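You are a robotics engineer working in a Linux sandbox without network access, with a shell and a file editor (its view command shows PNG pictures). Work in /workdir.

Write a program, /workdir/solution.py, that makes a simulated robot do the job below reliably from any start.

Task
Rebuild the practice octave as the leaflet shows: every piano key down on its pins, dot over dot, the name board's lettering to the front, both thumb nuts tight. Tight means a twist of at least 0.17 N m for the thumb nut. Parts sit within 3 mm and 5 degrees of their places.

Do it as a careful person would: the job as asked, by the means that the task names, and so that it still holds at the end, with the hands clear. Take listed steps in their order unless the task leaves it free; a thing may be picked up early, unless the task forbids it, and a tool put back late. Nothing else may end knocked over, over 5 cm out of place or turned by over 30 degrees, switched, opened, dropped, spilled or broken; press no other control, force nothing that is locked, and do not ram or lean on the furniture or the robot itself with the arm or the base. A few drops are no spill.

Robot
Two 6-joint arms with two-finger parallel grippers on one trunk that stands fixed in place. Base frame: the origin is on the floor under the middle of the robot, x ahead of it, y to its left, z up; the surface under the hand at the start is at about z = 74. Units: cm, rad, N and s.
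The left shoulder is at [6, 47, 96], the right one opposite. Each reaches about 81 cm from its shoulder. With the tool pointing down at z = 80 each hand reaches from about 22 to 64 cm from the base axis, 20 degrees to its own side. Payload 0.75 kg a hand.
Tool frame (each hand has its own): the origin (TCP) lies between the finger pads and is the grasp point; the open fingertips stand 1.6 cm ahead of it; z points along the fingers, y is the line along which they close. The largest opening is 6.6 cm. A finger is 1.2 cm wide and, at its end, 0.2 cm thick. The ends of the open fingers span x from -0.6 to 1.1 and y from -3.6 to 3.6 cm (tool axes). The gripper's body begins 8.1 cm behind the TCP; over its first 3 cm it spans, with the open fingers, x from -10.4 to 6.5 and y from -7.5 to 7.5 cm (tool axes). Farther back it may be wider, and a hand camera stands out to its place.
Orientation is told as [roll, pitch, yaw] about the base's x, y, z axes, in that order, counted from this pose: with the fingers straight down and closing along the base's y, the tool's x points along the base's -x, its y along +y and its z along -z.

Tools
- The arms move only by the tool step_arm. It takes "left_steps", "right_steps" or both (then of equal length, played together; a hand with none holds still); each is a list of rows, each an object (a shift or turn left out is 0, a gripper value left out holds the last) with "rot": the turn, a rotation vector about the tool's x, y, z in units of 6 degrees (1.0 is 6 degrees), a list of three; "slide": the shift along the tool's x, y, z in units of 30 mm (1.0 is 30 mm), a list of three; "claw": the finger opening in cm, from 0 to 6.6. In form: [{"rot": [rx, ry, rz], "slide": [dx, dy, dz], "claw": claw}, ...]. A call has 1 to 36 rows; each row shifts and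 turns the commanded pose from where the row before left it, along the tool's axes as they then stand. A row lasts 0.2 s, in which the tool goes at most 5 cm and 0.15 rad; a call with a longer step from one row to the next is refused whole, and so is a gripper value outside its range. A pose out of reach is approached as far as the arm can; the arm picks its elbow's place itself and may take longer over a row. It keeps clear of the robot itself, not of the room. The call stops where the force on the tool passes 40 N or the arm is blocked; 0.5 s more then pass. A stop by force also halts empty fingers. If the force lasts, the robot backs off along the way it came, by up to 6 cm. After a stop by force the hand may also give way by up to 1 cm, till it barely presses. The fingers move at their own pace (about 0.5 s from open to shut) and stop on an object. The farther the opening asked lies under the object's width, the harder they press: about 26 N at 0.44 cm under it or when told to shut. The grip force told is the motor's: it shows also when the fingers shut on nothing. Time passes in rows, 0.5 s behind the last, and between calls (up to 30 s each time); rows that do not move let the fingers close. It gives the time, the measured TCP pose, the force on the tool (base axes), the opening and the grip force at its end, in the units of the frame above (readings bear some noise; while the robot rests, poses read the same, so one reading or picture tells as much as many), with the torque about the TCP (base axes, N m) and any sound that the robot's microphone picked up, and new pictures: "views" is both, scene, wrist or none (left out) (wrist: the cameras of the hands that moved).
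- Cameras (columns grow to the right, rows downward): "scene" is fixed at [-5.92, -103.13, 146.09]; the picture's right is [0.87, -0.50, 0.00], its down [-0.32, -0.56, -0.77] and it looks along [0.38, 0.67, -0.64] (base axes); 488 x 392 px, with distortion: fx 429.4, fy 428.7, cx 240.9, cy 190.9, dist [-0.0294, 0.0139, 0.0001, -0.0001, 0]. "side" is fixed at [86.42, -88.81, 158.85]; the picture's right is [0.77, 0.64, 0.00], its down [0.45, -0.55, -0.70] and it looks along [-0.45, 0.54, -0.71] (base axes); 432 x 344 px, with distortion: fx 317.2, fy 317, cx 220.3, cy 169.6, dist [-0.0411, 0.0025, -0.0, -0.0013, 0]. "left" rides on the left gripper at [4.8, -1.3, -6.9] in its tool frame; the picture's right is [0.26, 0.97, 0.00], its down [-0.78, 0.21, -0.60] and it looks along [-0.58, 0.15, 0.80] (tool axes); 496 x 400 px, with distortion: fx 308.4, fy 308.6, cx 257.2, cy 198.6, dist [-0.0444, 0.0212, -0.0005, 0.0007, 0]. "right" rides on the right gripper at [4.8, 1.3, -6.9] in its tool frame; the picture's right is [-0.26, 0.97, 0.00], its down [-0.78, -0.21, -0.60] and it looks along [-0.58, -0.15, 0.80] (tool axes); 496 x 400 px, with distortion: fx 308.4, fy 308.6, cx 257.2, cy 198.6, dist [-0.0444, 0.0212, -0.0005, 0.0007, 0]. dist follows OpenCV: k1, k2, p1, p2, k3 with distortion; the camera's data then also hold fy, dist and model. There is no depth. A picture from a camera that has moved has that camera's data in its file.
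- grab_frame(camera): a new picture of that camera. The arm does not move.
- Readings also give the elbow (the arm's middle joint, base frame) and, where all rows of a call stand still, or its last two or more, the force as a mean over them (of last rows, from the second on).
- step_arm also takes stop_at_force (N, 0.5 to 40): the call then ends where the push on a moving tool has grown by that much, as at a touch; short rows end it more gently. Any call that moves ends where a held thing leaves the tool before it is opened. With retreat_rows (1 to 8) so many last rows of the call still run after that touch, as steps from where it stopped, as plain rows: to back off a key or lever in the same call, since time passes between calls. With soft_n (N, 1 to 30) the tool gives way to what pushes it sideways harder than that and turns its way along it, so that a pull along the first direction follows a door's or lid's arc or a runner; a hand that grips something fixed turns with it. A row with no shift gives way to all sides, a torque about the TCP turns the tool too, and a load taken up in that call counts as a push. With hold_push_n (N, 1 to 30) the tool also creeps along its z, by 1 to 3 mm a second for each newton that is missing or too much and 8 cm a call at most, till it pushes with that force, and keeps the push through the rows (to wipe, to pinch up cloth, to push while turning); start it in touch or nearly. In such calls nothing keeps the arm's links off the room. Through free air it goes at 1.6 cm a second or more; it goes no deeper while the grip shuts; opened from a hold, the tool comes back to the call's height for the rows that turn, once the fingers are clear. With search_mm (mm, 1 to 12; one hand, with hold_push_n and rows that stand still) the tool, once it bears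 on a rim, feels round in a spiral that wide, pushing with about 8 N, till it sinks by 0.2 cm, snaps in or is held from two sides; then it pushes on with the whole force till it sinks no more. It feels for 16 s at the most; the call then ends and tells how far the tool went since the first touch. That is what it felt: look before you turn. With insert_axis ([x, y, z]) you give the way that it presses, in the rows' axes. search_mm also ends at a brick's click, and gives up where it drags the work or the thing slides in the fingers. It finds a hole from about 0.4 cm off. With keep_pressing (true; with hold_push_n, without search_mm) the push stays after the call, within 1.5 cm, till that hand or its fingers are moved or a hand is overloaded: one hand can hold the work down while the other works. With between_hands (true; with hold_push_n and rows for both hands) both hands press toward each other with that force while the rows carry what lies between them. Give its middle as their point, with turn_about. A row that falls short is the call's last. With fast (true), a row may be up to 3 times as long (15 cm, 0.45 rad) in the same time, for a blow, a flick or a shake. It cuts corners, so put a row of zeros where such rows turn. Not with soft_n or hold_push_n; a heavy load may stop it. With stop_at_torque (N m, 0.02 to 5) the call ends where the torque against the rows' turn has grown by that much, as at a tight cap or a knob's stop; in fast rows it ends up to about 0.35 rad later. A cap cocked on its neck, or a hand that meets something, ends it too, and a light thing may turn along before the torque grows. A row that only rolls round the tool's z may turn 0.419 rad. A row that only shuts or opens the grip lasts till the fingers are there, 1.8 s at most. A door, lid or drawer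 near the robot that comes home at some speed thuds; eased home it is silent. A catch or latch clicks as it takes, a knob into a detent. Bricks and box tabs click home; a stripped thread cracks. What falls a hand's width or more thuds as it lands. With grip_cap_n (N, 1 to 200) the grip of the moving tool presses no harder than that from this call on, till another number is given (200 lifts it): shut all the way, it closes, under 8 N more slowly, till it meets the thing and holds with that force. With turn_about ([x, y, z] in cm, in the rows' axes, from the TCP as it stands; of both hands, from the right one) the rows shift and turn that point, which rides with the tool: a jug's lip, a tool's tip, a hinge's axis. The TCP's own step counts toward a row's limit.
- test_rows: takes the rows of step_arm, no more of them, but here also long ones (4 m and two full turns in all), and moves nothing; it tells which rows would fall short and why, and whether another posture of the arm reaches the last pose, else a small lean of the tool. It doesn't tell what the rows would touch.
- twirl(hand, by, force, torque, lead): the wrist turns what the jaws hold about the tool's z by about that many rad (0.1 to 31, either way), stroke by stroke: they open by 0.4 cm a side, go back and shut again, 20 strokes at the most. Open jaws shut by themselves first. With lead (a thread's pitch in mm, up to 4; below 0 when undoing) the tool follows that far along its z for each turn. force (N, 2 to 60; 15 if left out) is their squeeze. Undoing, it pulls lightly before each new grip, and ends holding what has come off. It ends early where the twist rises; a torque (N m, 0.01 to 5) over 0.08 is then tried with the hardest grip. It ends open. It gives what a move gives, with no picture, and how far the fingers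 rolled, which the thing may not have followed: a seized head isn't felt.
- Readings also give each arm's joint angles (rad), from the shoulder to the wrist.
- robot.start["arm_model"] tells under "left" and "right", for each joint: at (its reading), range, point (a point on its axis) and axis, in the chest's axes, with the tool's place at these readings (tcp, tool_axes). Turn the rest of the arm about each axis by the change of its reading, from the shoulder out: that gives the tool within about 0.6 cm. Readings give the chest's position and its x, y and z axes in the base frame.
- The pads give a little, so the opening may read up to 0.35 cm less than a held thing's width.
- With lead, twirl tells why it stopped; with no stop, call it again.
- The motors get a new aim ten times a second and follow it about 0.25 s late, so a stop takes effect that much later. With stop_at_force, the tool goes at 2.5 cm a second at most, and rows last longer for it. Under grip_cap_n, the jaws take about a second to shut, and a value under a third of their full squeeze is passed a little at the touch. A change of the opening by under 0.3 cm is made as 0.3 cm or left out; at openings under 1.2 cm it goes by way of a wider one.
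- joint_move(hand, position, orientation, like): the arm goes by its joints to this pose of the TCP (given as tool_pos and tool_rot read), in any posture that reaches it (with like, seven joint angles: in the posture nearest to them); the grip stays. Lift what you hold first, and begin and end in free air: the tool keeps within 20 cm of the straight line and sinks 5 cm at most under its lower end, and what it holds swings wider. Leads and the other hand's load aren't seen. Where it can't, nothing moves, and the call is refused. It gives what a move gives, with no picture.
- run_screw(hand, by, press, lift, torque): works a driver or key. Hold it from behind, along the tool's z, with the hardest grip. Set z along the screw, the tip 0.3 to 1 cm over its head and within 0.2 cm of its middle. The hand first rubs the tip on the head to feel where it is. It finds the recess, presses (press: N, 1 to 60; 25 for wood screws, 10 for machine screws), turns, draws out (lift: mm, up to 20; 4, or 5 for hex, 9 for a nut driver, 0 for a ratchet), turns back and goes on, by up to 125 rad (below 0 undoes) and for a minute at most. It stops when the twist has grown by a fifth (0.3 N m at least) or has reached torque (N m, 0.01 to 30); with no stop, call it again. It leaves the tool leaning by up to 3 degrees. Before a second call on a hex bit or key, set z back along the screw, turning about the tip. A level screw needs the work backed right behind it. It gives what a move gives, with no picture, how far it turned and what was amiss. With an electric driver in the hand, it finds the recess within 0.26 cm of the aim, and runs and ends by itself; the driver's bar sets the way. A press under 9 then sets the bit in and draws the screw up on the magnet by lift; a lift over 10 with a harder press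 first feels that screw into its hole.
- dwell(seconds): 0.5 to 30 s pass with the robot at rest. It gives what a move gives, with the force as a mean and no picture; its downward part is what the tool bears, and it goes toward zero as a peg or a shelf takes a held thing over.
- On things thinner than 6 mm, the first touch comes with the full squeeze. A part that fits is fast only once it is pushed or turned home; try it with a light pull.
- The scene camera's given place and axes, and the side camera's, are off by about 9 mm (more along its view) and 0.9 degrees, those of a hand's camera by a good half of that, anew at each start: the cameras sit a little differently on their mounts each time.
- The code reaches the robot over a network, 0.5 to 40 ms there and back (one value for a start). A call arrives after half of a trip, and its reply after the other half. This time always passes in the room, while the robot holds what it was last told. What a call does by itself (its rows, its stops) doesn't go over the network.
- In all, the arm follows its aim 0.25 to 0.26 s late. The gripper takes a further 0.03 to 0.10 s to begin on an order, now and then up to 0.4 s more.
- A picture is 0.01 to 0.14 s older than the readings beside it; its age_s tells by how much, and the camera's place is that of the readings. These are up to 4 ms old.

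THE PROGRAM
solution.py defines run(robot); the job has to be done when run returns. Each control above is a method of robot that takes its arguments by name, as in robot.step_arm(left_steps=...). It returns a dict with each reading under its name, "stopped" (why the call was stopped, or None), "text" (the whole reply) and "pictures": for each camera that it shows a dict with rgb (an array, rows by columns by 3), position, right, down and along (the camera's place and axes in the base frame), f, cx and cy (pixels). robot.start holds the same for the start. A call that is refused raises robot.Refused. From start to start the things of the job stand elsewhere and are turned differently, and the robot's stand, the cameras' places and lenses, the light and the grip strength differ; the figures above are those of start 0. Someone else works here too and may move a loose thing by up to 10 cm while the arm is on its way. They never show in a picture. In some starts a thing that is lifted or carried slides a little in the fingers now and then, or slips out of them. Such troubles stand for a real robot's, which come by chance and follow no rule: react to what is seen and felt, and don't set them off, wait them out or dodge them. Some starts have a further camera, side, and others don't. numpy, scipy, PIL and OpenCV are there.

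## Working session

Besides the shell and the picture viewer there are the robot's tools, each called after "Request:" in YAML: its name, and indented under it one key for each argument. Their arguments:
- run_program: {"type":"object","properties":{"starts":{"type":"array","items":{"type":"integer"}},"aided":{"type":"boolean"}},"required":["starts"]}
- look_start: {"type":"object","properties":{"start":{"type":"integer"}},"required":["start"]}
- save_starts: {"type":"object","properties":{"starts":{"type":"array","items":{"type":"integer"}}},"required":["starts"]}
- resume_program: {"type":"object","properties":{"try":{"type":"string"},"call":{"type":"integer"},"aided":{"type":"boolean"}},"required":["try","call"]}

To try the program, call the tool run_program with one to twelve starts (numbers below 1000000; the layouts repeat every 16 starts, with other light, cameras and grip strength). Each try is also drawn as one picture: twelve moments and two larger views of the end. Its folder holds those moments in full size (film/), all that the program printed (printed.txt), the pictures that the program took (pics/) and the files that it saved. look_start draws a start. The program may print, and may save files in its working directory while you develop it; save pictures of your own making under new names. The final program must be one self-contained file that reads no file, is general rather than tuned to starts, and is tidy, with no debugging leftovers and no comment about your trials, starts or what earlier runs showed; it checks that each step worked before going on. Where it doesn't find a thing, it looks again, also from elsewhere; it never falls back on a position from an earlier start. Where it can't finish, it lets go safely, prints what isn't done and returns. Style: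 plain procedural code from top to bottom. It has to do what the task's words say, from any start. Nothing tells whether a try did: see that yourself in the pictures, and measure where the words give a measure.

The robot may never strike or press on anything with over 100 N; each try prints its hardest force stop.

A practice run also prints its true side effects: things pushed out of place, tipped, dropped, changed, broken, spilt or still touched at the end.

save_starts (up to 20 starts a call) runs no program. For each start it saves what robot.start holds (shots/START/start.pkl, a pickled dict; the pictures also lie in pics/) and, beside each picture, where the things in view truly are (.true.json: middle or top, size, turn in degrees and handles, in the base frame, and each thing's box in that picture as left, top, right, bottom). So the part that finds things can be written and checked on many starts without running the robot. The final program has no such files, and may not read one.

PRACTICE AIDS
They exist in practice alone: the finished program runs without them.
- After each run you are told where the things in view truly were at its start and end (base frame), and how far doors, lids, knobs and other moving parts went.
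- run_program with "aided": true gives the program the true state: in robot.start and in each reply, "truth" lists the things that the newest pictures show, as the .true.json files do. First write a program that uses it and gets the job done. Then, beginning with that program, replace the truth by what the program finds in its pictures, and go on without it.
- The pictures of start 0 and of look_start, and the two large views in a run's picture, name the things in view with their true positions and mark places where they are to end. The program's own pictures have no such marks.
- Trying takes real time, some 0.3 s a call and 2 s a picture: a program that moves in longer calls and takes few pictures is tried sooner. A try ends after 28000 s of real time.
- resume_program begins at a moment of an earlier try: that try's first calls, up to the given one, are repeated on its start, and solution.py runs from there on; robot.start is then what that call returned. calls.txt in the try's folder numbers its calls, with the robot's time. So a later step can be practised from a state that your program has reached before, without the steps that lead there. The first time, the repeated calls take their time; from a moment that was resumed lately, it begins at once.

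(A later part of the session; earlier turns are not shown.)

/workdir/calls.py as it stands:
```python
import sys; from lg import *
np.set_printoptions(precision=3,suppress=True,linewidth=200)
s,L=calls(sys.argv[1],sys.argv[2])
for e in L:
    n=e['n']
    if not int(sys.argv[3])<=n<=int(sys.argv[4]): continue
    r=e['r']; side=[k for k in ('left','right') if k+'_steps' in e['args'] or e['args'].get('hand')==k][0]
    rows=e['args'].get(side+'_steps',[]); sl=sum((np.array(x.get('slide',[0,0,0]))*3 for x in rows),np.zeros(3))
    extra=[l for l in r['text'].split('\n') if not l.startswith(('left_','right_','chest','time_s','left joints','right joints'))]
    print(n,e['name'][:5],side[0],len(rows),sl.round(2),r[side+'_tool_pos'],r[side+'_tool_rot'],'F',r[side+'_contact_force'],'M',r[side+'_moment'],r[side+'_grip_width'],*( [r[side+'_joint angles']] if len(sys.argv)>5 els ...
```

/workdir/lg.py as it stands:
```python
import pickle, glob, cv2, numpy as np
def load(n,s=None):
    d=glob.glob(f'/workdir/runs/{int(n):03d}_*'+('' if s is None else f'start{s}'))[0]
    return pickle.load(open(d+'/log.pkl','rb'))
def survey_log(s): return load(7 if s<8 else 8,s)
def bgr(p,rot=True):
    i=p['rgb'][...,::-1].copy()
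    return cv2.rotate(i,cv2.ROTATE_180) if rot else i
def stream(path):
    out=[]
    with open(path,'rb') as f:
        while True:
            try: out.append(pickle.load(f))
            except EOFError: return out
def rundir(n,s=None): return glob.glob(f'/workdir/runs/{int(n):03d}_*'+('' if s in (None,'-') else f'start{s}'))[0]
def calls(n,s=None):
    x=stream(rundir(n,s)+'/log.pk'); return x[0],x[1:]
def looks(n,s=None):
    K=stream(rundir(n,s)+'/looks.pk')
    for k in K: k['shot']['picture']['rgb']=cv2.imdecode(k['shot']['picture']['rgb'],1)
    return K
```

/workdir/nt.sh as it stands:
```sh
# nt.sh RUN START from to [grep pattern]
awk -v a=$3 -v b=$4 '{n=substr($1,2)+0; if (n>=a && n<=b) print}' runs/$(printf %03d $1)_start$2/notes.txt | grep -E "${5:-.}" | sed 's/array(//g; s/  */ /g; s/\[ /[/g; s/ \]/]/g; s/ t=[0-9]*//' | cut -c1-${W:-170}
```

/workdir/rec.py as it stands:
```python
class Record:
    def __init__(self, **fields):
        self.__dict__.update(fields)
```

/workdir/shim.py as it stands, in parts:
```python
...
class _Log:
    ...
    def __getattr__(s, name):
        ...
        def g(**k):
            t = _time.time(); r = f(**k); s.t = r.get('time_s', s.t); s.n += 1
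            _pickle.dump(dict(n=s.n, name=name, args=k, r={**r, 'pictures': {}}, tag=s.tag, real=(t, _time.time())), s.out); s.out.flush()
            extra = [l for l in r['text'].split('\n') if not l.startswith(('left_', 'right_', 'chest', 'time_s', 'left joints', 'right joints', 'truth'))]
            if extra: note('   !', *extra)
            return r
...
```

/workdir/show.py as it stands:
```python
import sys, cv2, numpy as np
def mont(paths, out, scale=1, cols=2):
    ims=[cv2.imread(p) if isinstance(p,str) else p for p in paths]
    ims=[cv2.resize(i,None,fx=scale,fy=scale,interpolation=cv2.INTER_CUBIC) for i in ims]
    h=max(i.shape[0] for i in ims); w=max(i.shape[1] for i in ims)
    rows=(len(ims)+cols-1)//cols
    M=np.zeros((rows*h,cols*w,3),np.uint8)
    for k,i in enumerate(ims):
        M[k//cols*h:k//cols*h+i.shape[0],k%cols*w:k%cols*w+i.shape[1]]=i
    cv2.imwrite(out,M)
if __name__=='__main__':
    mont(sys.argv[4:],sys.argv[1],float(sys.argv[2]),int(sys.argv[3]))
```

```bash
cd /workdir; cat > tr.py <<'E'
# tr.py RUN START from to : jumps of true places
import sys
from lg import *
s,L=calls(sys.argv[1],sys.argv[2]); last={}
for e in L:
    for o in e['r'].get('truth') or []:
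        name=o['name']; p=np.array(o['centre'])
        if name in last and np.abs(last[name][1]-p).max()>0.6 and int(sys.argv[3])<=e['n']<=int(sys.argv[4]):
            print(e['n'],name[:14],last[name][0],last[name][1],last[name][2],'->',p,o['yaw'],o['tilt'])
        last[name]=(e['n'],p,o['yaw'])
E
python tr.py 17 16 200 232; python calls.py 17 16 217 228 | cut -c1-170; W=150 ./nt.sh 17 16 205 228
```

```text
200 black piano ke 199 [34.1 22.9 75.5] -80.0 -> [36.6 11.  75.5] -90.0 0
200 black piano ke 200 [36.6 11.  75.5] -90.0 -> [34.3 -3.2 75.5] -90.0 0
200 black piano ke 200 [34.3 -3.2 75.5] -90.0 -> [ 34.1 -39.8  75.5] -89.0 0
200 black piano ke 200 [ 34.1 -39.8  75.5] -89.0 -> [ 36.  -62.2  75.5] -90.0 0
200 black piano ke 200 [ 36.  -62.2  75.5] -90.0 -> [34.1 22.9 75.5] -80.0 0
200 cheek block 199 [ 62.  -51.5  76.2] 170.0 -> [ 54.9 -34.6  76.2] 14.0 0
200 cheek block 200 [ 54.9 -34.6  76.2] 14.0 -> [ 62.  -51.5  76.2] 170.0 0
201 black piano ke 200 [34.1 22.9 75.5] -80.0 -> [36.6 11.  75.5] -90.0 0
201 black piano ke 201 [36.6 11.  75.5] -90.0 -> [34.3 -3.2 75.5] -90.0 0
201 black piano ke 201 [34.3 -3.2 75.5] -90.0 -> [ 34.1 -39.8  75.5] -89.0 0
201 black piano ke 201 [ 34.1 -39.8  75.5] -89.0 -> [ 36.  -62.2  75.5] -90.0 0
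201 black piano ke 201 [ 36.  -62.2  75.5] -90.0 -> [34.1 22.9 75.5] -80.0 0
201 cheek block 200 [ 62.  -51.5  76.2] 170.0 -> [ 54.9 -34.6  76.2] 14.0 0
201 cheek block 201 [ 54.9 -34.6  76.2] 14.0 -> [ 62.  -51.5  76.2] 170.0 0
202 blue dot piano 201 [ 33.9 -71.8  74.9] -61.0 -> [ 33.8 -71.8  79.8] -61.0 0
202 black piano ke 201 [34.1 22.9 75.5] -80.0 -> [36.6 11.  75.5] -90.0 0
202 black piano ke 202 [36.6 11.  75.5] -90.0 -> [34.3 -3.2 75.5] -90.0 0
202 black piano ke 202 [34.3 -3.2 75.5] -90.0 -> [ 34.1 -39.8  75.5] -89.0 0
202 black piano ke 202 [ 34.1 -39.8  75.5] -89.0 -> [ 36.  -62.2  75.5] -90.0 0
202 black piano ke 202 [ 36.  -62.2  75.5] -90.0 -> [34.1 22.9 75.5] -80.0 0
202 cheek block 201 [ 62.  -51.5  76.2] 170.0 -> [ 54.9 -34.6  76.2] 14.0 0
202 cheek block 202 [ 54.9 -34.6  76.2] 14.0 -> [ 62.  -51.5  76.2] 170.0 0
203 black piano ke 202 [34.1 22.9 75.5] -80.0 -> [36.6 11.  75.5] -90.0 0
203 black piano ke 203 [36.6 11.  75.5] -90.0 -> [34.3 -3.2 75.5] -90.0 0
203 black piano ke 203 [34.3 -3.2 75.5] -90.0 -> [ 34.1 -39.8  75.5] -89.0 0
203 black piano ke 203 [ 34.1 -39.8  75.5] -89.0 -> [ 36.  -62.2  75.5] -90.0 0
203 black piano ke 203 [ 36.  -62.2  75.5] -90.0 -> [34.1 22.9 75.5] -80.0 0
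203 cheek block 202 [ 62.  -51.5  76.2] 170.0 -> [ 54.9 -34.6  76.2] 14.0 0
203 cheek block 203 [ 54.9 -34.6  76.2] 14.0 -> [ 62.  -51.5  76.2] 170.0 0
204 blue dot piano 203 [ 33.8 -71.9  79.9] -61.0 -> [ 36.2 -28.1  83.5] -90.0 1
204 black piano ke 203 [34.1 22.9 75.5] -80.0 -> [36.6 11.  75.5] -90.0 0
204 black piano ke 204 [36.6 11.  75.5] -90.0 -> [34.3 -3.2 75.5] -90.0 0
204 black piano ke 204 [34.3 -3.2 75.5] -90.0 -> [ 34.1 -39.8  75.5] -89.0 0
204 black piano ke 204 [ 34.1 -39.8  75.5] -89.0 -> [ 36.  -62.2  75.5] -90.0 0
204 black piano ke 204 [ 36.  -62.2  75.5] -90.0 -> [34.1 22.9 75.5] -80.0 0
204 cheek block 203 [ 62.  -51.5  76.2] 170.0 -> [ 54.9 -34.6  76.2] 14.0 0
204 cheek block 204 [ 54.9 -34.6  76.2] 14.0 -> [ 62.  -51.5  76.2] 170.0 0
205 black piano ke 204 [34.1 22.9 75.5] -80.0 -> [36.6 11.  75.5] -90.0 0
205 black piano ke 205 [36.6 11.  75.5] -90.0 -> [34.3 -3.2 75.5] -90.0 0
205 black piano ke 205 [34.3 -3.2 75.5] -90.0 -> [ 34.1 -39.8  75.5] -89.0 0
205 black piano ke 205 [ 34.1 -39.8  75.5] -89.0 -> [ 36.  -62.2  75.5] -90.0 0
205 black piano ke 205 [ 36.  -62.2  75.5] -90.0 -> [34.1 22.9 75.5] -80.0 0
205 cheek block 204 [ 62.  -51.5  76.2] 170.0 -> [ 54.9 -34.6  76.2] 14.0 0
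205 cheek block 205 [ 54.9 -34.6  76.2] 14.0 -> [ 62.  -51.5  76.2] 170.0 0
206 black piano ke 205 [34.1 22.9 75.5] -80.0 -> [36.6 11.  75.5] -90.0 0
206 black piano ke 206 [36.6 11.  75.5] -90.0 -> [34.3 -3.2 75.5] -90.0 0
206 black piano ke 206 [34.3 -3.2 75.5] -90.0 -> [ 34.1 -39.8  75.5] -89.0 0
206 black piano ke 206 [ 34.1 -39.8  75.5] -89.0 -> [ 36.  -62.2  75.5] -90.0 0
206 black piano ke 206 [ 36.  -62.2  75.5] -90.0 -> [34.1 22.9 75.5] -80.0 0
206 cheek block 205 [ 62.  -51.5  76.2] 170.0 -> [ 54.9 -34.6  76.2] 14.0 0
206 cheek block 206 [ 54.9 -34.6  76.2] 14.0 -> [ 62.  -51.5  76.2] 170.0 0
207 blue dot piano 206 [ 36.2 -28.1  83.3] -90.0 -> [ 36.1 -28.2  81.6] -90.0 2
207 black piano ke 206 [34.1 22.9 75.5] -80.0 -> [36.6 11.  75.5] -90.0 0
207 black piano ke 207 [36.6 11.  75.5] -90.0 -> [34.3 -3.2 75.5] -90.0 0
207 black piano ke 207 [34.3 -3.2 75.5] -90.0 -> [ 34.1 -39.8  75.5] -89.0 0
207 black piano ke 207 [ 34.1 -39.8  75.5] -89.0 -> [ 36.  -62.2  75.5] -90.0 0
207 black piano ke 207 [ 36.  -62.2  75.5] -90.0 -> [34.1 22.9 75.5] -80.0 0
207 cheek block 206 [ 62.  -51.5  76.2] 170.0 -> [ 54.9 -34.6  76.2] 14.0 0
207 cheek block 207 [ 54.9 -34.6  76.2] 14.0 -> [ 62.  -51.5  76.2] 170.0 0
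208 black piano ke 207 [34.1 22.9 75.5] -80.0 -> [36.6 11.  75.5] -90.0 0
208 black piano ke 208 [36.6 11.  75.5] -90.0 -> [34.3 -3.2 75.5] -90.0 0
208 black piano ke 208 [34.3 -3.2 75.5] -90.0 -> [ 34.1 -39.8  75.5] -89.0 0
208 black piano ke 208 [ 34.1 -39.8  75.5] -89.0 -> [ 36.  -62.2  75.5] -90.0 0
208 black piano ke 208 [ 36.  -62.2  75.5] -90.0 -> [34.1 22.9 75.5] -80.0 0
208 cheek block 207 [ 62.  -51.5  76.2] 170.0 -> [ 54.9 -34.6  76.2] 14.0 0
208 cheek block 208 [ 54.9 -34.6  76.2] 14.0 -> [ 62.  -51.5  76.2] 170.0 0
209 black piano ke 208 [34.1 22.9 75.5] -80.0 -> [36.6 11.  75.5] -90.0 0
209 black piano ke 209 [36.6 11.  75.5] -90.0 -> [34.3 -3.2 75.5] -90.0 0
209 black piano ke 209 [34.3 -3.2 75.5] -90.0 -> [ 34.1 -39.8  75.5] -89.0 0
209 black piano ke 209 [ 34.1 -39.8  75.5] -89.0 -> [ 36.  -62.2  75.5] -90.0 0
209 black piano ke 209 [ 36.  -62.2  75.5] -90.0 -> [34.1 22.9 75.5] -80.0 0
209 cheek block 208 [ 62.  -51.5  76.2] 170.0 -> [ 54.9 -34.6  76.2] 14.0 0
209 cheek block 209 [ 54.9 -34.6  76.2] 14.0 -> [ 62.  -51.5  76.2] 170.0 0
210 black piano ke 209 [34.1 22.9 75.5] -80.0 -> [36.6 11.  75.5] -90.0 0
210 black piano ke 210 [36.6 11.  75.5] -90.0 -> [34.3 -3.2 75.5] -90.0 0
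210 black piano ke 210 [34.3 -3.2 75.5] -90.0 -> [ 34.1 -39.8  75.5] -89.0 0
210 black piano ke 210 [ 34.1 -39.8  75.5] -89.0 -> [ 36.  -62.2  75.5] -90.0 0
210 black piano ke 210 [ 36.  -62.2  75.5] -90.0 -> [34.1 22.9 75.5] -80.0 0
210 cheek block 209 [ 62.  -51.5  76.2] 170.0 -> [ 54.9 -34.6  76.2] 14.0 0
210 cheek block 210 [ 54.9 -34.6  76.2] 14.0 -> [ 62.  -51.5  76.2] 170.0 0
211 blue dot piano 210 [ 36.3 -28.2  81.4] -90.0 -> [ 36.3 -28.3  80.4] -90.0 1
211 black piano ke 210 [34.1 22.9 75.5] -80.0 -> [36.6 11.  75.5] -90.0 0
211 black piano ke 211 [36.6 11.  75.5] -90.0 -> [34.3 -3.2 75.5] -90.0 0
211 black piano ke 211 [34.3 -3.2 75.5] -90.0 -> [ 34.1 -39.8  75.5] -89.0 0
211 black piano ke 211 [ 34.1 -39.8  75.5] -89.0 -> [ 36.  -62.2  75.5] -90.0 0
211 black piano ke 211 [ 36.  -62.2  75.5] -90.0 -> [34.1 22.9 75.5] -80.0 0
211 cheek block 210 [ 62.  -51.5  76.2] 170.0 -> [ 54.9 -34.6  76.2] 14.0 0
211 cheek block 211 [ 54.9 -34.6  76.2] 14.0 -> [ 62.  -51.5  76.2] 170.0 0
212 blue dot piano 211 [ 36.3 -28.3  80.4] -90.0 -> [ 36.2 -28.3  79.3] -90.0 1
212 black piano ke 211 [34.1 22.9 75.5] -80.0 -> [36.6 11.  75.5] -90.0 0
212 black piano ke 212 [36.6 11.  75.5] -90.0 -> [34.3 -3.2 75.5] -90.0 0
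212 black piano ke 212 [34.3 -3.2 75.5] -90.0 -> [ 34.1 -39.8  75.5] -89.0 0
212 black piano ke 212 [ 34.1 -39.8  75.5] -89.0 -> [ 36.  -62.2  75.5] -90.0 0
212 black piano ke 212 [ 36.  -62.2  75.5] -90.0 -> [34.1 22.9 75.5] -80.0 0
212 cheek block 211 [ 62.  -51.5  76.2] 170.0 -> [ 54.9 -34.6  76.2] 14.0 0
212 cheek block 212 [ 54.9 -34.6  76.2] 14.0 -> [ 62.  -51.5  76.2] 170.0 0
213 black piano ke 212 [34.1 22.9 75.5] -80.0 -> [36.6 11.  75.5] -90.0 0
213 black piano ke 213 [36.6 11.  75.5] -90.0 -> [34.3 -3.2 75.5] -90.0 0
213 black piano ke 213 [34.3 -3.2 75.5] -90.0 -> [ 34.1 -39.8  75.5] -89.0 0
213 black piano ke 213 [ 34.1 -39.8  75.5] -89.0 -> [ 36.  -62.2  75.5] -90.0 0
213 black piano ke 213 [ 36.  -62.2  75.5] -90.0 -> [34.1 22.9 75.5] -80.0 0
213 cheek block 212 [ 62.  -51.5  76.2] 170.0 -> [ 54.9 -34.6  76.2] 14.0 0
213 cheek block 213 [ 54.9 -34.6  76.2] 14.0 -> [ 62.  -51.5  76.2] 170.0 0
214 blue dot piano 213 [ 36.2 -28.4  79.3] -90.0 -> [ 36.3 -28.4  77.8] -90.0 0
214 black piano ke 213 [34.1 22.9 75.5] -80.0 -> [36.6 11.  75.5] -90.0 0
214 black piano ke 214 [36.6 11.  75.5] -90.0 -> [34.3 -3.2 75.5] -90.0 0
214 black piano ke 214 [34.3 -3.2 75.5] -90.0 -> [ 34.1 -39.8  75.5] -89.0 0
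214 black piano ke 214 [ 34.1 -39.8  75.5] -89.0 -> [ 36.  -62.2  75.5] -90.0 0
214 black piano ke 214 [ 36.  -62.2  75.5] -90.0 -> [34.1 22.9 75.5] -80.0 0
214 cheek block 213 [ 62.  -51.5  76.2] 170.0 -> [ 54.9 -34.6  76.2] 14.0 0
214 cheek block 214 [ 54.9 -34.6  76.2] 14.0 -> [ 62.  -51.5  76.2] 170.0 0
215 black piano ke 214 [34.1 22.9 75.5] -80.0 -> [36.6 11.  75.5] -90.0 0
215 black piano ke 215 [36.6 11.  75.5] -90.0 -> [34.3 -3.2 75.5] -90.0 0
215 black piano ke 215 [34.3 -3.2 75.5] -90.0 -> [ 34.1 -39.8  75.5] -89.0 0
215 black piano ke 215 [ 34.1 -39.8  75.5] -89.0 -> [ 36.  -62.2  75.5] -90.0 0
215 black piano ke 215 [ 36.  -62.2  75.5] -90.0 -> [34.1 22.9 75.5] -80.0 0
215 cheek block 214 [ 62.  -51.5  76.2] 170.0 -> [ 54.9 -34.6  76.2] 14.0 0
215 cheek block 215 [ 54.9 -34.6  76.2] 14.0 -> [ 62.  -51.5  76.2] 170.0 0
216 black piano ke 215 [34.1 22.9 75.5] -80.0 -> [36.6 11.  75.5] -90.0 0
216 black piano ke 216 [36.6 11.  75.5] -90.0 -> [34.3 -3.2 75.5] -90.0 0
216 black piano ke 216 [34.3 -3.2 75.5] -90.0 -> [ 34.1 -39.8  75.5] -89.0 0
216 black piano ke 216 [ 34.1 -39.8  75.5] -89.0 -> [ 36.  -62.2  75.5] -90.0 0
216 black piano ke 216 [ 36.  -62.2  75.5] -90.0 -> [34.1 22.9 75.5] -80.0 0
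216 cheek block 215 [ 62.  -51.5  76.2] 170.0 -> [ 54.9 -34.6  76.2] 14.0 0
216 cheek block 216 [ 54.9 -34.6  76.2] 14.0 -> [ 62.  -51.5  76.2] 170.0 0
217 black piano ke 216 [34.1 22.9 75.5] -80.0 -> [36.6 11.  75.5] -90.0 0
217 black piano ke 217 [36.6 11.  75.5] -90.0 -> [34.3 -3.2 75.5] -90.0 0
217 black piano ke 217 [34.3 -3.2 75.5] -90.0 -> [ 34.1 -39.8  75.5] -89.0 0
217 black piano ke 217 [ 34.1 -39.8  75.5] -89.0 -> [ 36.  -62.2  75.5] -90.0 0
217 black piano ke 217 [ 36.  -62.2  75.5] -90.0 -> [34.1 22.9 75.5] -80.0 0
217 cheek block 216 [ 62.  -51.5  76.2] 170.0 -> [ 54.9 -34.6  76.2] 14.0 0
217 cheek block 217 [ 54.9 -34.6  76.2] 14.0 -> [ 62.  -51.5  76.2] 170.0 0
218 black piano ke 217 [34.1 22.9 75.5] -80.0 -> [36.6 11.  75.5] -90.0 0
218 black piano ke 218 [36.6 11.  75.5] -90.0 -> [34.3 -3.2 75.5] -90.0 0
218 black piano ke 218 [34.3 -3.2 75.5] -90.0 -> [ 34.1 -39.8  75.5] -89.0 0
218 black piano ke 218 [ 34.1 -39.8  75.5] -89.0 -> [ 36.  -62.2  75.5] -90.0 0
218 black piano ke 218 [ 36.  -62.2  75.5] -90.0 -> [34.1 22.9 75.5] -80.0 0
218 cheek block 217 [ 62.  -51.5  76.2] 170.0 -> [ 54.9 -34.6  76.2] 14.0 0
218 cheek block 218 [ 54.9 -34.6  76.2] 14.0 -> [ 62.  -51.5  76.2] 170.0 0
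219 black piano ke 218 [34.1 22.9 75.5] -80.0 -> [36.6 11.  75.5] -90.0 0
219 black piano ke 219 [36.6 11.  75.5] -90.0 -> [34.3 -3.2 75.5] -90.0 0
219 black piano ke 219 [34.3 -3.2 75.5] -90.0 -> [ 34.1 -39.8  75.5] -89.0 0
219 black piano ke 219 [ 34.1 -39.8  75.5] -89.0 -> [ 36.  -62.2  75.5] -90.0 0
219 black piano ke 219 [ 36.  -62.2  75.5] -90.0 -> [34.1 22.9 75.5] -80.0 0
219 cheek block 218 [ 62.  -51.5  76.2] 170.0 -> [ 54.9 -34.6  76.2] 14.0 0
219 cheek block 219 [ 54.9 -34.6  76.2] 14.0 -> [ 62.  -51.5  76.2] 170.0 0
220 black piano ke 219 [34.1 22.9 75.5] -80.0 -> [36.6 11.  75.5] -90.0 0
220 black piano ke 220 [36.6 11.  75.5] -90.0 -> [34.3 -3.2 75.5] -90.0 0
220 black piano ke 220 [34.3 -3.2 75.5] -90.0 -> [ 34.1 -39.8  75.5] -89.0 0
220 black piano ke 220 [ 34.1 -39.8  75.5] -89.0 -> [ 36.  -62.2  75.5] -90.0 0
220 black piano ke 220 [ 36.  -62.2  75.5] -90.0 -> [34.1 22.9 75.5] -80.0 0
220 cheek block 219 [ 62.  -51.5  76.2] 170.0 -> [ 54.9 -34.6  76.2] 14.0 0
220 cheek block 220 [ 54.9 -34.6  76.2] 14.0 -> [ 62.  -51.5  76.2] 170.0 0
221 black piano ke 220 [34.1 22.9 75.5] -80.0 -> [36.6 11.  75.5] -90.0 0
221 black piano ke 221 [36.6 11.  75.5] -90.0 -> [34.3 -3.2 75.5] -90.0 0
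221 black piano ke 221 [34.3 -3.2 75.5] -90.0 -> [ 34.1 -39.8  75.5] -89.0 0
221 black piano ke 221 [ 34.1 -39.8  75.5] -89.0 -> [ 36.  -62.2  75.5] -90.0 0
221 black piano ke 221 [ 36.  -62.2  75.5] -90.0 -> [34.1 22.9 75.5] -80.0 0
221 cheek block 220 [ 62.  -51.5  76.2] 170.0 -> [ 54.9 -34.6  76.2] 14.0 0
221 cheek block 221 [ 54.9 -34.6  76.2] 14.0 -> [ 62.  -51.5  76.2] 170.0 0
222 black piano ke 221 [34.1 22.9 75.5] -80.0 -> [36.6 11.  75.5] -90.0 0
222 black piano ke 222 [36.6 11.  75.5] -90.0 -> [34.3 -3.2 75.5] -90.0 0
222 black piano ke 222 [34.3 -3.2 75.5] -90.0 -> [ 34.1 -39.8  75.5] -89.0 0
222 black piano ke 222 [ 34.1 -39.8  75.5] -89.0 -> [ 36.  -62.2  75.5] -90.0 0
222 black piano ke 222 [ 36.  -62.2  75.5] -90.0 -> [34.1 22.9 75.5] -80.0 0
222 cheek block 221 [ 62.  -51.5  76.2] 170.0 -> [ 54.9 -34.6  76.2] 14.0 0
222 cheek block 222 [ 54.9 -34.6  76.2] 14.0 -> [ 62.  -51.5  76.2] 170.0 0
223 black piano ke 222 [34.1 22.9 75.5] -80.0 -> [36.6 11.  75.5] -90.0 0
223 black piano ke 223 [36.6 11.  75.5] -90.0 -> [34.3 -3.2 75.5] -90.0 0
223 black piano ke 223 [34.3 -3.2 75.5] -90.0 -> [ 34.1 -39.8  75.5] -89.0 0
223 black piano ke 223 [ 34.1 -39.8  75.5] -89.0 -> [ 36.  -62.2  75.5] -90.0 0
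223 black piano ke 223 [ 36.  -62.2  75.5] -90.0 -> [34.1 22.9 75.5] -80.0 0
223 cheek block 222 [ 62.  -51.5  76.2] 170.0 -> [ 54.9 -34.6  76.2] 14.0 0
223 cheek block 223 [ 54.9 -34.6  76.2] 14.0 -> [ 62.  -51.5  76.2] 170.0 0
224 purple dot pia 223 [29.   0.7 74.9] -91.0 -> [29.2  0.6 78.7] -91.0 11
224 black piano ke 223 [34.1 22.9 75.5] -80.0 -> [36.6 11.  75.5] -90.0 0
224 black piano ke 224 [36.6 11.  75.5] -90.0 -> [34.3 -3.2 75.5] -90.0 0
224 black piano ke 224 [34.3 -3.2 75.5] -90.0 -> [ 34.1 -39.8  75.5] -89.0 0
224 black piano ke 224 [ 34.1 -39.8  75.5] -89.0 -> [ 36.  -62.2  75.5] -90.0 0
224 black piano ke 224 [ 36.  -62.2  75.5] -90.0 -> [34.1 22.9 75.5] -80.0 0
224 cheek block 223 [ 62.  -51.5  76.2] 170.0 -> [ 54.9 -34.6  76.2] 14.0 0
224 cheek block 224 [ 54.9 -34.6  76.2] 14.0 -> [ 62.  -51.5  76.2] 170.0 0
225 black piano ke 224 [34.1 22.9 75.5] -80.0 -> [36.6 11.  75.5] -90.0 0
225 black piano ke 225 [36.6 11.  75.5] -90.0 -> [34.3 -3.2 75.5] -90.0 0
225 black piano ke 225 [34.3 -3.2 75.5] -90.0 -> [ 34.1 -39.8  75.5] -89.0 0
225 black piano ke 225 [ 34.1 -39.8  75.5] -89.0 -> [ 36.  -62.2  75.5] -90.0 0
225 black piano ke 225 [ 36.  -62.2  75.5] -90.0 -> [34.1 22.9 75.5] -80.0 0
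225 cheek block 224 [ 62.  -51.5  76.2] 170.0 -> [ 54.9 -34.6  76.2] 14.0 0
225 cheek block 225 [ 54.9 -34.6  76.2] 14.0 -> [ 62.  -51.5  76.2] 170.0 0
226 red dot piano  225 [ 36.2 -16.6  77.8] -90.0 -> [ 38.5 -30.   77.8] -92.0 0
226 orange dot pia 225 [ 36.2 -18.9  77.8] -90.0 -> [ 38.4 -32.3  77.8] -92.0 0
226 yellow dot pia 225 [ 36.3 -21.3  77.8] -90.0 -> [ 38.4 -34.6  77.8] -92.0 0
226 green dot pian 225 [ 36.3 -23.7  77.8] -90.0 -> [ 38.3 -37.   77.8] -92.0 0
226 teal dot piano 225 [ 36.3 -26.   77.8] -90.0 -> [ 38.3 -39.3  77.8] -91.0 0
226 blue dot piano 225 [ 36.3 -28.4  77.8] -90.0 -> [ 38.2 -41.7  77.8] -91.0 0
226 purple dot pia 225 [29.2  0.5 78.7] -91.0 -> [ 36.8 -30.3  82.4] -90.0 13
226 black piano ke 225 [34.1 22.9 75.5] -80.0 -> [36.6 11.  75.5] -90.0 0
226 black piano ke 226 [36.6 11.  75.5] -90.0 -> [34.4 -5.3 74.6] 142.0 90
226 black piano ke 226 [34.4 -5.3 74.6] 142.0 -> [ 35.3 -50.7  75.5] -91.0 0
226 black piano ke 226 [ 35.3 -50.7  75.5] -91.0 -> [ 36.  -62.2  75.5] -90.0 0
226 black piano ke 226 [ 36.  -62.2  75.5] -90.0 -> [34.1 22.9 75.5] -80.0 0
226 cheek block 225 [ 62.  -51.5  76.2] 170.0 -> [ 54.9 -34.6  76.2] 14.0 0
226 cheek block 226 [ 54.9 -34.6  76.2] 14.0 -> [ 62.  -51.5  76.2] 170.0 0
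227 black piano ke 226 [34.1 22.9 75.5] -80.0 -> [36.6 11.  75.5] -90.0 0
227 black piano ke 227 [36.6 11.  75.5] -90.0 -> [34.4 -5.3 74.6] 142.0 90
227 black piano ke 227 [34.4 -5.3 74.6] 142.0 -> [ 35.3 -50.7  75.5] -91.0 0
227 black piano ke 227 [ 35.3 -50.7  75.5] -91.0 -> [ 36.  -62.2  75.5] -90.0 0
227 black piano ke 227 [ 36.  -62.2  75.5] -90.0 -> [34.1 22.9 75.5] -80.0 0
227 cheek block 226 [ 62.  -51.5  76.2] 170.0 -> [ 54.9 -34.6  76.2] 14.0 0
227 cheek block 227 [ 54.9 -34.6  76.2] 14.0 -> [ 62.  -51.5  76.2] 170.0 0
228 black piano ke 227 [34.1 22.9 75.5] -80.0 -> [36.6 11.  75.5] -90.0 0
228 black piano ke 228 [36.6 11.  75.5] -90.0 -> [34.4 -5.3 74.6] 142.0 90
228 black piano ke 228 [34.4 -5.3 74.6] 142.0 -> [ 35.3 -50.7  75.5] -91.0 0
228 black piano ke 228 [ 35.3 -50.7  75.5] -91.0 -> [ 36.  -62.2  75.5] -90.0 0
228 black piano ke 228 [ 36.  -62.2  75.5] -90.0 -> [34.1 22.9 75.5] -80.0 0
228 cheek block 227 [ 62.  -51.5  76.2] 170.0 -> [ 54.9 -34.6  76.2] 14.0 0
228 cheek block 228 [ 54.9 -34.6  76.2] 14.0 -> [ 62.  -51.5  76.2] 170.0 0
229 purple dot pia 228 [ 36.7 -30.3  82.3] -89.0 -> [ 36.5 -30.3  80.7] -89.0 11
229 black piano ke 228 [34.1 22.9 75.5] -80.0 -> [36.6 11.  75.5] -90.0 0
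229 black piano ke 229 [36.6 11.  75.5] -90.0 -> [34.4 -5.3 74.6] 142.0 90
229 black piano ke 229 [34.4 -5.3 74.6] 142.0 -> [ 35.3 -50.7  75.5] -91.0 0
229 black piano ke 229 [ 35.3 -50.7  75.5] -91.0 -> [ 36.  -62.2  75.5] -90.0 0
229 black piano ke 229 [ 36.  -62.2  75.5] -90.0 -> [34.1 22.9 75.5] -80.0 0
229 cheek block 228 [ 62.  -51.5  76.2] 170.0 -> [ 54.9 -34.6  76.2] 14.0 0
229 cheek block 229 [ 54.9 -34.6  76.2] 14.0 -> [ 62.  -51.5  76.2] 170.0 0
230 black piano ke 229 [34.1 22.9 75.5] -80.0 -> [36.6 11.  75.5] -90.0 0
230 black piano ke 230 [36.6 11.  75.5] -90.0 -> [34.4 -5.3 74.6] 142.0 90
230 black piano ke 230 [34.4 -5.3 74.6] 142.0 -> [ 35.3 -50.7  75.5] -91.0 0
230 black piano ke 230 [ 35.3 -50.7  75.5] -91.0 -> [ 36.  -62.2  75.5] -90.0 0
230 black piano ke 230 [ 36.  -62.2  75.5] -90.0 -> [34.1 22.9 75.5] -80.0 0
230 cheek block 229 [ 62.  -51.5  76.2] 170.0 -> [ 54.9 -34.6  76.2] 14.0 0
230 cheek block 230 [ 54.9 -34.6  76.2] 14.0 -> [ 62.  -51.5  76.2] 170.0 0
231 black piano ke 230 [34.1 22.9 75.5] -80.0 -> [36.6 11.  75.5] -90.0 0
231 black piano ke 231 [36.6 11.  75.5] -90.0 -> [34.4 -5.3 74.6] 142.0 90
231 black piano ke 231 [34.4 -5.3 74.6] 142.0 -> [ 35.3 -50.7  75.5] -91.0 0
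231 black piano ke 231 [ 35.3 -50.7  75.5] -91.0 -> [ 36.  -62.2  75.5] -90.0 0
231 black piano ke 231 [ 36.  -62.2  75.5] -90.0 -> [34.1 22.9 75.5] -80.0 0
231 cheek block 230 [ 62.  -51.5  76.2] 170.0 -> [ 54.9 -34.6  76.2] 14.0 0
231 cheek block 231 [ 54.9 -34.6  76.2] 14.0 -> [ 62.  -51.5  76.2] 170.0 0
232 black piano ke 231 [34.1 22.9 75.5] -80.0 -> [36.6 11.  75.5] -90.0 0
232 black piano ke 232 [36.6 11.  75.5] -90.0 -> [34.4 -5.3 74.6] 142.0 90
232 black piano ke 232 [34.4 -5.3 74.6] 142.0 -> [ 35.3 -50.7  75.5] -91.0 0
232 black piano ke 232 [ 35.3 -50.7  75.5] -91.0 -> [ 36.  -62.2  75.5] -90.0 0
232 black piano ke 232 [ 36.  -62.2  75.5] -90.0 -> [34.1 22.9 75.5] -80.0 0
232 cheek block 231 [ 62.  -51.5  76.2] 170.0 -> [ 54.9 -34.6  76.2] 14.0 0
232 cheek block 232 [ 54.9 -34.6  76.2] 14.0 -> [ 62.  -51.5  76.2] 170.0 0
217 step_ r 1 [0. 0. 0.] [23.36, -27.23, 87.2] [-0.035, -0.281, 0.071] F [0.6, -0.9, -0.9] M [0.07, -0.02, 0.04] 6.6
218 step_ r 12 [-11.35  26.84   4.26] [33.89, -0.03, 83.17] [-0.035, -0.037, 0.03] F [0.3, -1.0, -1.4] M [0.0, 0.08, -0.03] 6.6
219 step_ r 1 [0. 0. 0.] [33.89, -0.03, 83.18] [-0.035, -0.037, 0.03] F [0.8, -0.7, -1.4] M [-0.05, 0.08, -0.03] 6.6
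220 step_ r 5 [0.07 0.06 5.18] [33.94, -0.11, 77.97] [-0.035, -0.037, 0.04] F [-2.1, -3.3, -0.6] M [0.11, -0.01, 0.0] 2.9
221 step_ r 1 [0. 0. 0.] [33.95, -0.1, 77.99] [-0.035, -0.037, 0.04] F [-2.1, -4.1, -1.8] M [0.14, -0.01, 0.0] 2.9
222 step_ r 5 [0.09 0.02 1.89] [33.99, -0.1, 76.11] [-0.033, -0.032, 0.044] F [0.9, 1.0, -0.4] M [-0.06, 0.07, -0.01] 2.9
223 step_ r 1 [0. 0. 0.] [34.01, -0.11, 76.12] [-0.033, -0.031, 0.045] F [0.2, 0.9, 0.9] M [-0.04, 0.1, -0.02] 1.15
224 step_ r 6 [-0.29 -0.07 -5.05] [34.03, -0.08, 80.82] [-0.036, -0.031, 0.042] F [-1.7, -2.9, -2.5] M [0.25, -0.1, 0.02] 1.15
225 step_ r 1 [0. 0. 0.] [34.04, -0.13, 80.84] [-0.038, -0.031, 0.042] F [-2.7, -5.3, -3.1] M [0.25, -0.15, -0.02] 1.15
226 step_ r 12 [ -5.61 -31.54  -2.55] [41.4, -30.92, 84.85] [-0.028, -0.011, 0.077] F [2.4, 1.6, -2.3] M [-0.03, 0.12, -0.07] 1.15
227 step_ r 1 [0. 0. 0.] [41.4, -30.93, 84.85] [-0.028, -0.011, 0.077] F [2.8, 1.3, -0.9] M [-0.06, 0.16, -0.02] 1.15
228 step_ r 4 [0.11 0.06 0.04] [41.31, -30.93, 84.86] [-0.036, -0.023, 0.084] F [2.9, 0.1, -1.3] M [-0.04, 0.26, -0.03] 1.15
[205] inspect 0.48 0.5 151.0 0.33 527.0 [0.018 -0.013 -0.068 -0. -0.005 0.] [0.119 -0.124 0.033 -0.001 -0.003 -0.001]
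[208] inspect 0.53 0.49 152.0 0.32 504.0 [-0.014 0.004 0.031 -0. 0.004 -0.] [0.055 -0.154 0.022 -0.001 0.002 -0.003]
[210] inspect 0.53 0.46 152.0 0.32 487.0 [-0.001 -0. 0.005 -0.001 0.001 -0.] [0.046 -0.128 0.019 -0. 0.002 -0.001]
[210] hover [0.083 0.002 3.366 0.001 0.001 0.002] -2.4
[211] down [0.081 -0.066 2.293 -0.001 -0.001 -0.002] [4.2, 0.9, -0.5]
[212] down [-0.055 -0.1 1.263 -0.003 0.002 -0.002] [-1.5, -1.7, -2.1]
[213] inspect 0.52 0.52 150.0 0.29 497.0 [-0.002 -0. 0.008 -0. -0.001 0.001] [0.123 -0.167 0.051 -0.001 -0. -0.003]
[213] threaded [-0.031 -0.085 1.222 -0.008 -0.002 -0.001] [0.4, 0.6, -1.0]
[217] checked 0.61 0.61 314.0 [0.022 -0.026 0.017 0.005 -0.002 -0.004] [-0.007 0.041] [23.475 -24.902 74. -0. 0. 0.008] [[0.017, -0.02 , -0.072, 0.001
[217] checkpoint
[217] == purple key right 0.0 0 0 False
[219] sight purple key right 0.6 0.61 144.0 [-0.143 -0.029 -0. -0. 0. 0.] [-0.007 -0.099 -0.282 0.006 0.001 0.004]
[221] sight purple key right 0.45 0.45 186.0 [0.135 -0.061 -0. -0. 0. 0.005] [0.025 -0.098 -0.181 0. 0.002 0.002]
[223] gripped 1.15 [0.054 0.039 0.04 0.002 0.001 0.002]
[225] inspect 0.3 0.25 168.0 0.23 58.0 [-0.118 -0.003 -0.076 -0.008 0.007 -0.005] [0.041 -0.107 -0.106 0.002 0. 0.]
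[227] inspect 0.3 0.3 133.0 0.06 457.0 [0.05 0.028 -0.3 -0.001 0.007 -0.002] [-0.05 0.014 0.036 0.002 -0.001 0.]
```

```bash
cd /workdir; cat > tr.py <<'E'
# tr.py RUN START from to name : true places of one named thing where they jump
import sys
from lg import *
s,L=calls(sys.argv[1],sys.argv[2]); last=None
for e in L:
    found=[o for o in e['r'].get('truth') or [] if sys.argv[5] in o['name']]
    if found and int(sys.argv[3])<=e['n']<=int(sys.argv[4]):
        now=np.array([[*o['centre'],o['yaw'],o['tilt']] for o in found])
        new=now if last is None else [p for p in now if np.abs((last-p)*[1,1,1,.3,.3]).max(1).min()>0.5]
        for p in new: print(e['n'],p)
        last=now
E
cat dev.py | head -50; python lk.py 17 16 "[205,225,227]" 1.0 3
```

```text
import sys,os,pickle,glob,time
import __main__
for f in sorted(glob.glob('/workdir/src/*.py')): exec(compile(open(f).read(),f,'exec'))
from show import mont
from lg import load,bgr,survey_log
np.set_printoptions(precision=3,suppress=True,linewidth=170)
def campose(p): 
    return pose(p['position'],Rotation.from_matrix(np.array([p['right'],p['down'],p['along']]).T).as_matrix())
def overlay(pic,bodies,sought=None,scale=2,rot=True,masks=(),spacing=2.5,crop=None,up=np.array([0,0,-1.])):
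    im=cv2.resize(bgr(pic,False),None,fx=scale,fy=scale,interpolation=cv2.INTER_CUBIC)
    s=find_edges(pic,bodies,range(len(bodies)) if sought is None else sought,3,up,spacing,masks)
    if len(s.flat):
        r,w=assign(s,np.zeros(len(s.flat)),1.0)
        c,rr=to_pixels(pic,s.flat)
        for a,b,ww in zip(c,rr,w): cv2.circle(im,(int((a+.5)*scale*16-8),int((b+.5)*scale*16-8)),10,(255,255,0) if ww>0.4 else (255,0,255),-1,cv2.LINE_AA,4)
    if crop: im=im[crop[1]*scale:crop[3]*scale,crop[0]*scale:crop[2]*scale]
    return cv2.rotate(im,cv2.ROTATE_180) if rot else im
Record.__module__='dev'

def shot_overlay(shot,things,scale=2,**k):
    shown,bodies=bodies_in(shot,things)
    if not shown: return cv2.resize(bgr(shot.picture),None,fx=scale,fy=scale)
    return overlay(shot.picture,bodies,scale=scale,masks=masks_in(shot),up=camera_pose(shot)[2,:3],**k)
def note(*a): print(*a)
```

View /workdir/tmp/a.png

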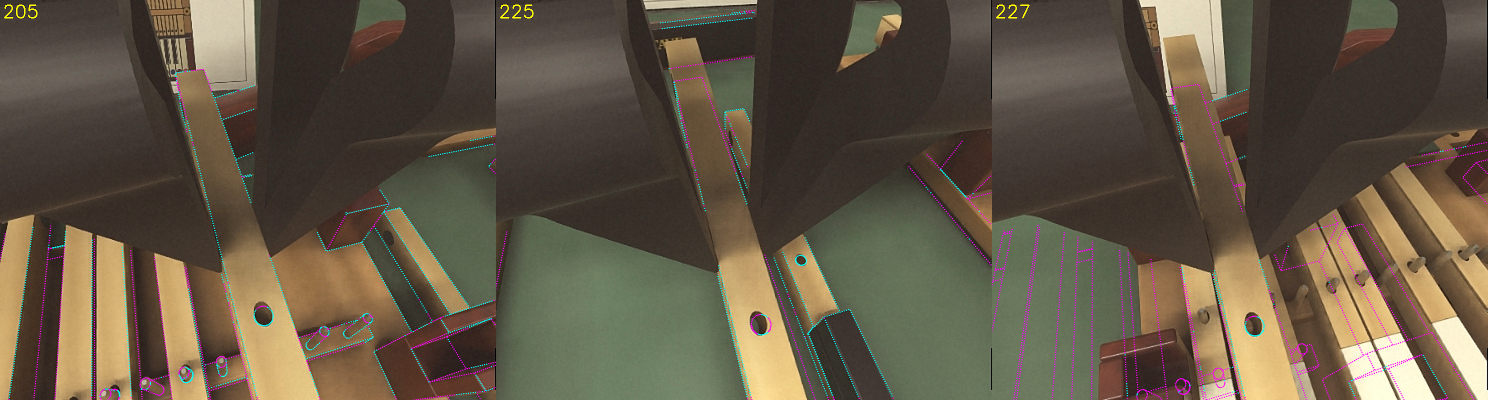

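```bash
cd /workdir; python - <<'E'
from lg import *
for st in (16,17,20,21,28,29,30,31):
    s,L=calls(17,st); seen={}
    for e in L:
        for o in e['r'].get('truth') or []:
            if o['tilt']>=4: seen.setdefault(o['name'][:12],[]).append((e['n'],o['tilt']))
    def runs(v):
        out=[]
        for n,t in v:
            if out and n-out[-1][1]<=1: out[-1][1]=n; out[-1][2]=max(out[-1][2],t)
            else: out.append([n,n,t])
        return out[:6]
    print(st,{k:runs(v) for k,v in seen.items()})
E
W=140 ./nt.sh 17 29 0 2000 "frame|dragged|SETB|!|== cheek" | head -32
```

```text
16 {'purple dot p': [[224, 233, 13], [366, 369, 4], [384, 400, 7], [458, 466, 7], [469, 471, 4], [475, 481, 10]], 'black piano ': [[226, 548, 97]], 'red dot pian': [[229, 233, 5]], 'orange dot p': [[229, 233, 5]]}
17 {'black piano ': [[318, 319, 6]], 'cheek block': [[438, 442, 37]], 'front strip': [[570, 570, 9]]}
20 {'green dot pi': [[537, 541, 5]]}
21 {'cheek block': [[445, 448, 39], [489, 489, 10]]}
28 {'teal dot pia': [[530, 531, 4]], 'front strip': [[533, 533, 5]]}
29 {'cheek block': [[549, 555, 16], [643, 646, 5], [862, 862, 4], [864, 865, 4], [943, 943, 4], [1020, 1020, 4]]}
30 {'cheek block': [[485, 487, 41]], 'front strip': [[524, 526, 15]], 'green dot pi': [[559, 562, 5]]}
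31 {}
[38] frame shift [-2.5 2. 0.] right 0.45
[44] dragged [-1.726 1.137 0.017 -0.007 -0.018 -0.004] [16.9, 4.7, -0.2]
[50] frame 0.68 [-1.758 0.96 -0. -0. 0. -0.]
[50] frame shift [-0.5 1. 0.] right 0.3
[56] ! stops so far: 1, the hardest at 40 N stopped in row 4 (right hand): the force on the tool passed its limit at 40 N (the readings are 
[56] dragged [-0.051 0.581 0.901 -0.004 -0.016 0.014] [0.9, 0.9, -2.3]
[57] ! stops so far: 1, the hardest at 40 N
[58] ! stops so far: 1, the hardest at 40 N
[59] ! stops so far: 1, the hardest at 40 N
[60] ! stops so far: 1, the hardest at 40 N
[61] ! stops so far: 1, the hardest at 40 N
[62] ! stops so far: 1, the hardest at 40 N
[62] frame 0.68 [-0.087 0.113 -0. -0. 0. 0.006]
[63] ! stops so far: 1, the hardest at 40 N
[64] ! stops so far: 1, the hardest at 40 N
[65] ! stops so far: 1, the hardest at 40 N
[66] ! stops so far: 1, the hardest at 40 N
[67] ! stops so far: 1, the hardest at 40 N
[68] ! stops so far: 1, the hardest at 40 N
[69] ! stops so far: 1, the hardest at 40 N
[70] ! stops so far: 1, the hardest at 40 N
[71] ! stops so far: 1, the hardest at 40 N
[72] ! stops so far: 1, the hardest at 40 N
[73] ! stops so far: 1, the hardest at 40 N
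[74] ! stops so far: 1, the hardest at 40 N
[75] ! stops so far: 1, the hardest at 40 N
[76] ! stops so far: 1, the hardest at 40 N
[77] ! stops so far: 1, the hardest at 40 N
[78] ! stops so far: 1, the hardest at 40 N
[79] ! stops so far: 1, the hardest at 40 N
[80] ! stops so far: 1, the hardest at 40 N
[81] ! stops so far: 1, the hardest at 40 N
```

```bash
cd /workdir; sed -i "s/'right joints', 'truth'))/'right joints', 'truth', 'stops so far'))/" shim.py; sed -i 's/| grep -E "${5:-.}"/| grep -v "! stops so far[^(]*$" | grep -E "${5:-.}"/' nt.sh; python calls.py 17 29 42 44 j| cut -c1-200;  python calls.py 17 29 54 56 j| cut -c1-200; W=140 ./nt.sh 17 29 540 700 | grep -v "sight\|checkp" | head -40
```

```text
42 step_ r 6 [-0.14 -0.31  3.09] [56.11, -5.68, 78.05] [0.014, 0.519, -1.651] F [17.3, 10.5, -0.3] M [-0.13, 0.18, 0.09] 3.99 [0.571, 1.114, 0.0, 0.747, 0.48, 0.993, 2.018]
43 step_ r 1 [0. 0. 0.] [56.1, -5.71, 78.06] [0.014, 0.519, -1.649] F [8.4, 5.3, -0.4] M [0.1, -0.11, -0.13] 2.38 [0.571, 1.112, 0.0, 0.75, 0.48, 0.993, 2.014]
44 step_ r 13 [ 1.7  -2.97  0.97] [54.37, -4.58, 78.09] [0.033, 0.512, -1.646] F [16.9, 4.7, -0.2] M [-0.37, 0.17, 0.32] 2.38 [0.607, 1.054, 0.0, 0.864, 0.471, 0.915, 2.03]
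54 step_ r 4 [-0.33 -0.2   0.47] [54.17, -4.23, 77.99] [0.007, 0.37, -1.641] F [-7.7, -4.7, -0.2] M [0.13, -0.16, -0.05] 3.99 [0.642, 1.166, 0.0, 0.6, 0.302, 1.14, 2.19]
55 step_ r 1 [0. 0. 0.] [54.2, -4.33, 77.97] [0.009, 0.368, -1.637] F [-18.3, -13.5, -0.5] M [0.22, -0.35, -0.13] 2.38 [0.642, 1.162, 0.0, 0.604, 0.298, 1.138, 2.187]
56 step_ r 7 [ 1.07 -0.77  0.49] [54.12, -3.73, 78.88] [0.026, 0.365, -1.616] F [0.9, 0.9, -2.3] M [-0.08, 0.09, 0.06] 2.38 [0.653, 1.164, 0.0, 0.569, 0.283, 1.161, 2.192] stops so far: 1, the hardest
[549] gripped 2.34 [0.036 0.025 0.337 -0.002 -0.001 -0.002]
[551] GUESSES [0.086 0.061 0.037 0.222 0.069 0.249 0.071 0.081 0.07 0.084 0.066 0.072 0.085 0.1 0.078 0.081 0.079 0.077 0.082 0.073 0.067 0.
[551] inspect 0.24 0.2 109.0 0.0 0.0 [-1.117 -0.045 -0.494 0.003 0.297 0.005] [-0.034 0.109 0.019 -0.001 -0.001 -0.001]
[553] inspect 0.22 0.16 105.0 0.33 512.0 [-0.029 0.013 -0.052 -0.001 0.005 0.] [-0.125 0.074 0.05 -0.001 0.005 0.001]
[555] set down [0.051 0.07 0.045 0.002 -0.002 0.001] -0.3
[558] == cheek block left 0.0 0 0 False
[565] gripped 2.31 [-0.12 0.042 -0.119 0.001 0.005 -0.]
[567] inspect 0.62 0.24 110.0 0.45 143.0 [0.025 -0.013 -0.02 0.003 -0.003 -0.002] [-0.095 0.137 -0.039 -0.002 0.002 -0.001]
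[569] inspect 0.44 0.26 110.0 0.48 731.0 [-0.034 -0.007 0.014 0.001 0.001 -0.005] [-0.111 -0.252 0.086 -0.008 0.001 -0.006]
[572] inspect 0.42 0.43 111.0 0.39 591.0 [0.028 -0. 0.044 0.002 0.002 0.002] [-0.079 -0.102 -0.031 -0.007 0.004 -0.004]
[574] inspect 0.39 0.14 96.0 0.37 688.0 [-0.021 -0.006 -0.001 0.001 -0.001 -0.003] [-0.157 -0.097 0.013 -0.006 0.008 0.]
[574] hover [0.026 -0.021 1.578 0.004 0.002 -0.003] -1.7
[575] down [-0.057 -0.142 0.353 -0.004 0.001 0.003] [4.2, -5.4, -1.8]
[576] down [-0.109 -0.071 0.173 -0.004 -0.001 -0.003] [-3.9, 3.3, -3.1]
[577] inspect 0.35 0.36 112.0 0.36 627.0 [0.058 0.01 -0.023 -0. 0.003 -0.001] [-0.074 -0.048 -0.034 -0.006 0.004 -0.003]
[577] threaded [-0.067 -0.052 0.238 -0.009 0.001 -0.003] [-5.1, 3.9, -2.7]
[581] checked 0.31 0.31 114.0 [0.024 -0.033 -0.092 -0.003 -0.001 0.001] [-0.097 -0.088] [28.544 -4.315 74. -0. 0. -0.001] [[-0.054, -0.14 , 
[581] == cheek block right 2.25 -0.75 0 False
[589] SETBACK the hand met something
[590] == cheek block right 2.25 -0.75 0 False
[598] SETBACK the hand met something
[599] == cheek block right 2.25 -0.75 0 False
[604] SETBACK the hand met something
[605] == cheek block right 2.25 -0.75 0 False
[615] gripped 2.27 [0.21 0.149 0.751 0.011 -0.021 -0.002]
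[617] inspect 0.49 0.28 100.0 0.0 0.0 [0.08 -0.008 -0.039 0.003 -0.022 0.003] [0. 0. 0. 0. 0. 0.]
[619] inspect 0.5 0.37 81.0 0.51 555.0 [-0.152 0.043 0.038 -0.001 0.001 0.] [-0.06 -0.097 0.007 -0.001 -0.003 -0.007]
[622] inspect 0.49 0.34 104.0 0.44 643.0 [-0.3 0.044 0.117 -0.012 0.009 -0.009] [-0.084 -0.067 -0.059 -0. -0.005 -0.006]
[627] inspect 0.57 0.38 97.0 0.5 633.0 [-0.091 0.047 0.034 0.004 0.014 -0.002] [-0.012 -0.108 -0.161 -0.003 -0.007 -0.007]
[631] hover [-0.077 0.163 1.525 0.002 -0.001 0.005] 0.4
[632] down [0.1 0.221 0.981 0.004 -0.009 0.007] [-8.8, -4.4, 4.8]
[633] inspect 0.58 0.35 84.0 0.45 582.0 [-0.092 -0.036 0.006 0.001 0.015 0.011] [0.026 -0.109 -0.169 -0. -0.01 -0.004]
[633] threaded [-0.03 0.216 0.954 0.008 0.011 0.014] [-7.7, -4.0, 2.7]
[636] inspect 0.39 0.31 104.0 0.4 610.0 [-0.345 0.024 0.143 -0.006 0.008 0.006] [0.04 -0.117 -0.25 -0.001 -0.01 -0.003]
[639] hover [-0.001 0.001 1.49 -0.004 -0.003 0.001] -1.2
[640] down [0.107 0.022 1.043 -0.002 -0.007 0.005] [-11.4, -3.0, 4.4]
[641] inspect 0.56 0.36 94.0 0.35 490.0 [-0.121 -0.001 -0.05 -0.011 0.022 0.005] [0.195 -0.119 -0.253 0.002 -0.012 -0.004]
[641] threaded [-0.005 0.171 0.997 -0.013 0.018 0.009] [-10.7, -2.3, 3.5]
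[645] inspect 0.41 0.35 106.0 0.32 575.0 [-0.485 0.036 0.158 -0.008 0.032 0.01] [0.153 -0.141 -0.302 0.001 -0.012 -0.004]
[649] hover [0.039 -0.01 1.483 0. 0.002 0.001] -0.8
```

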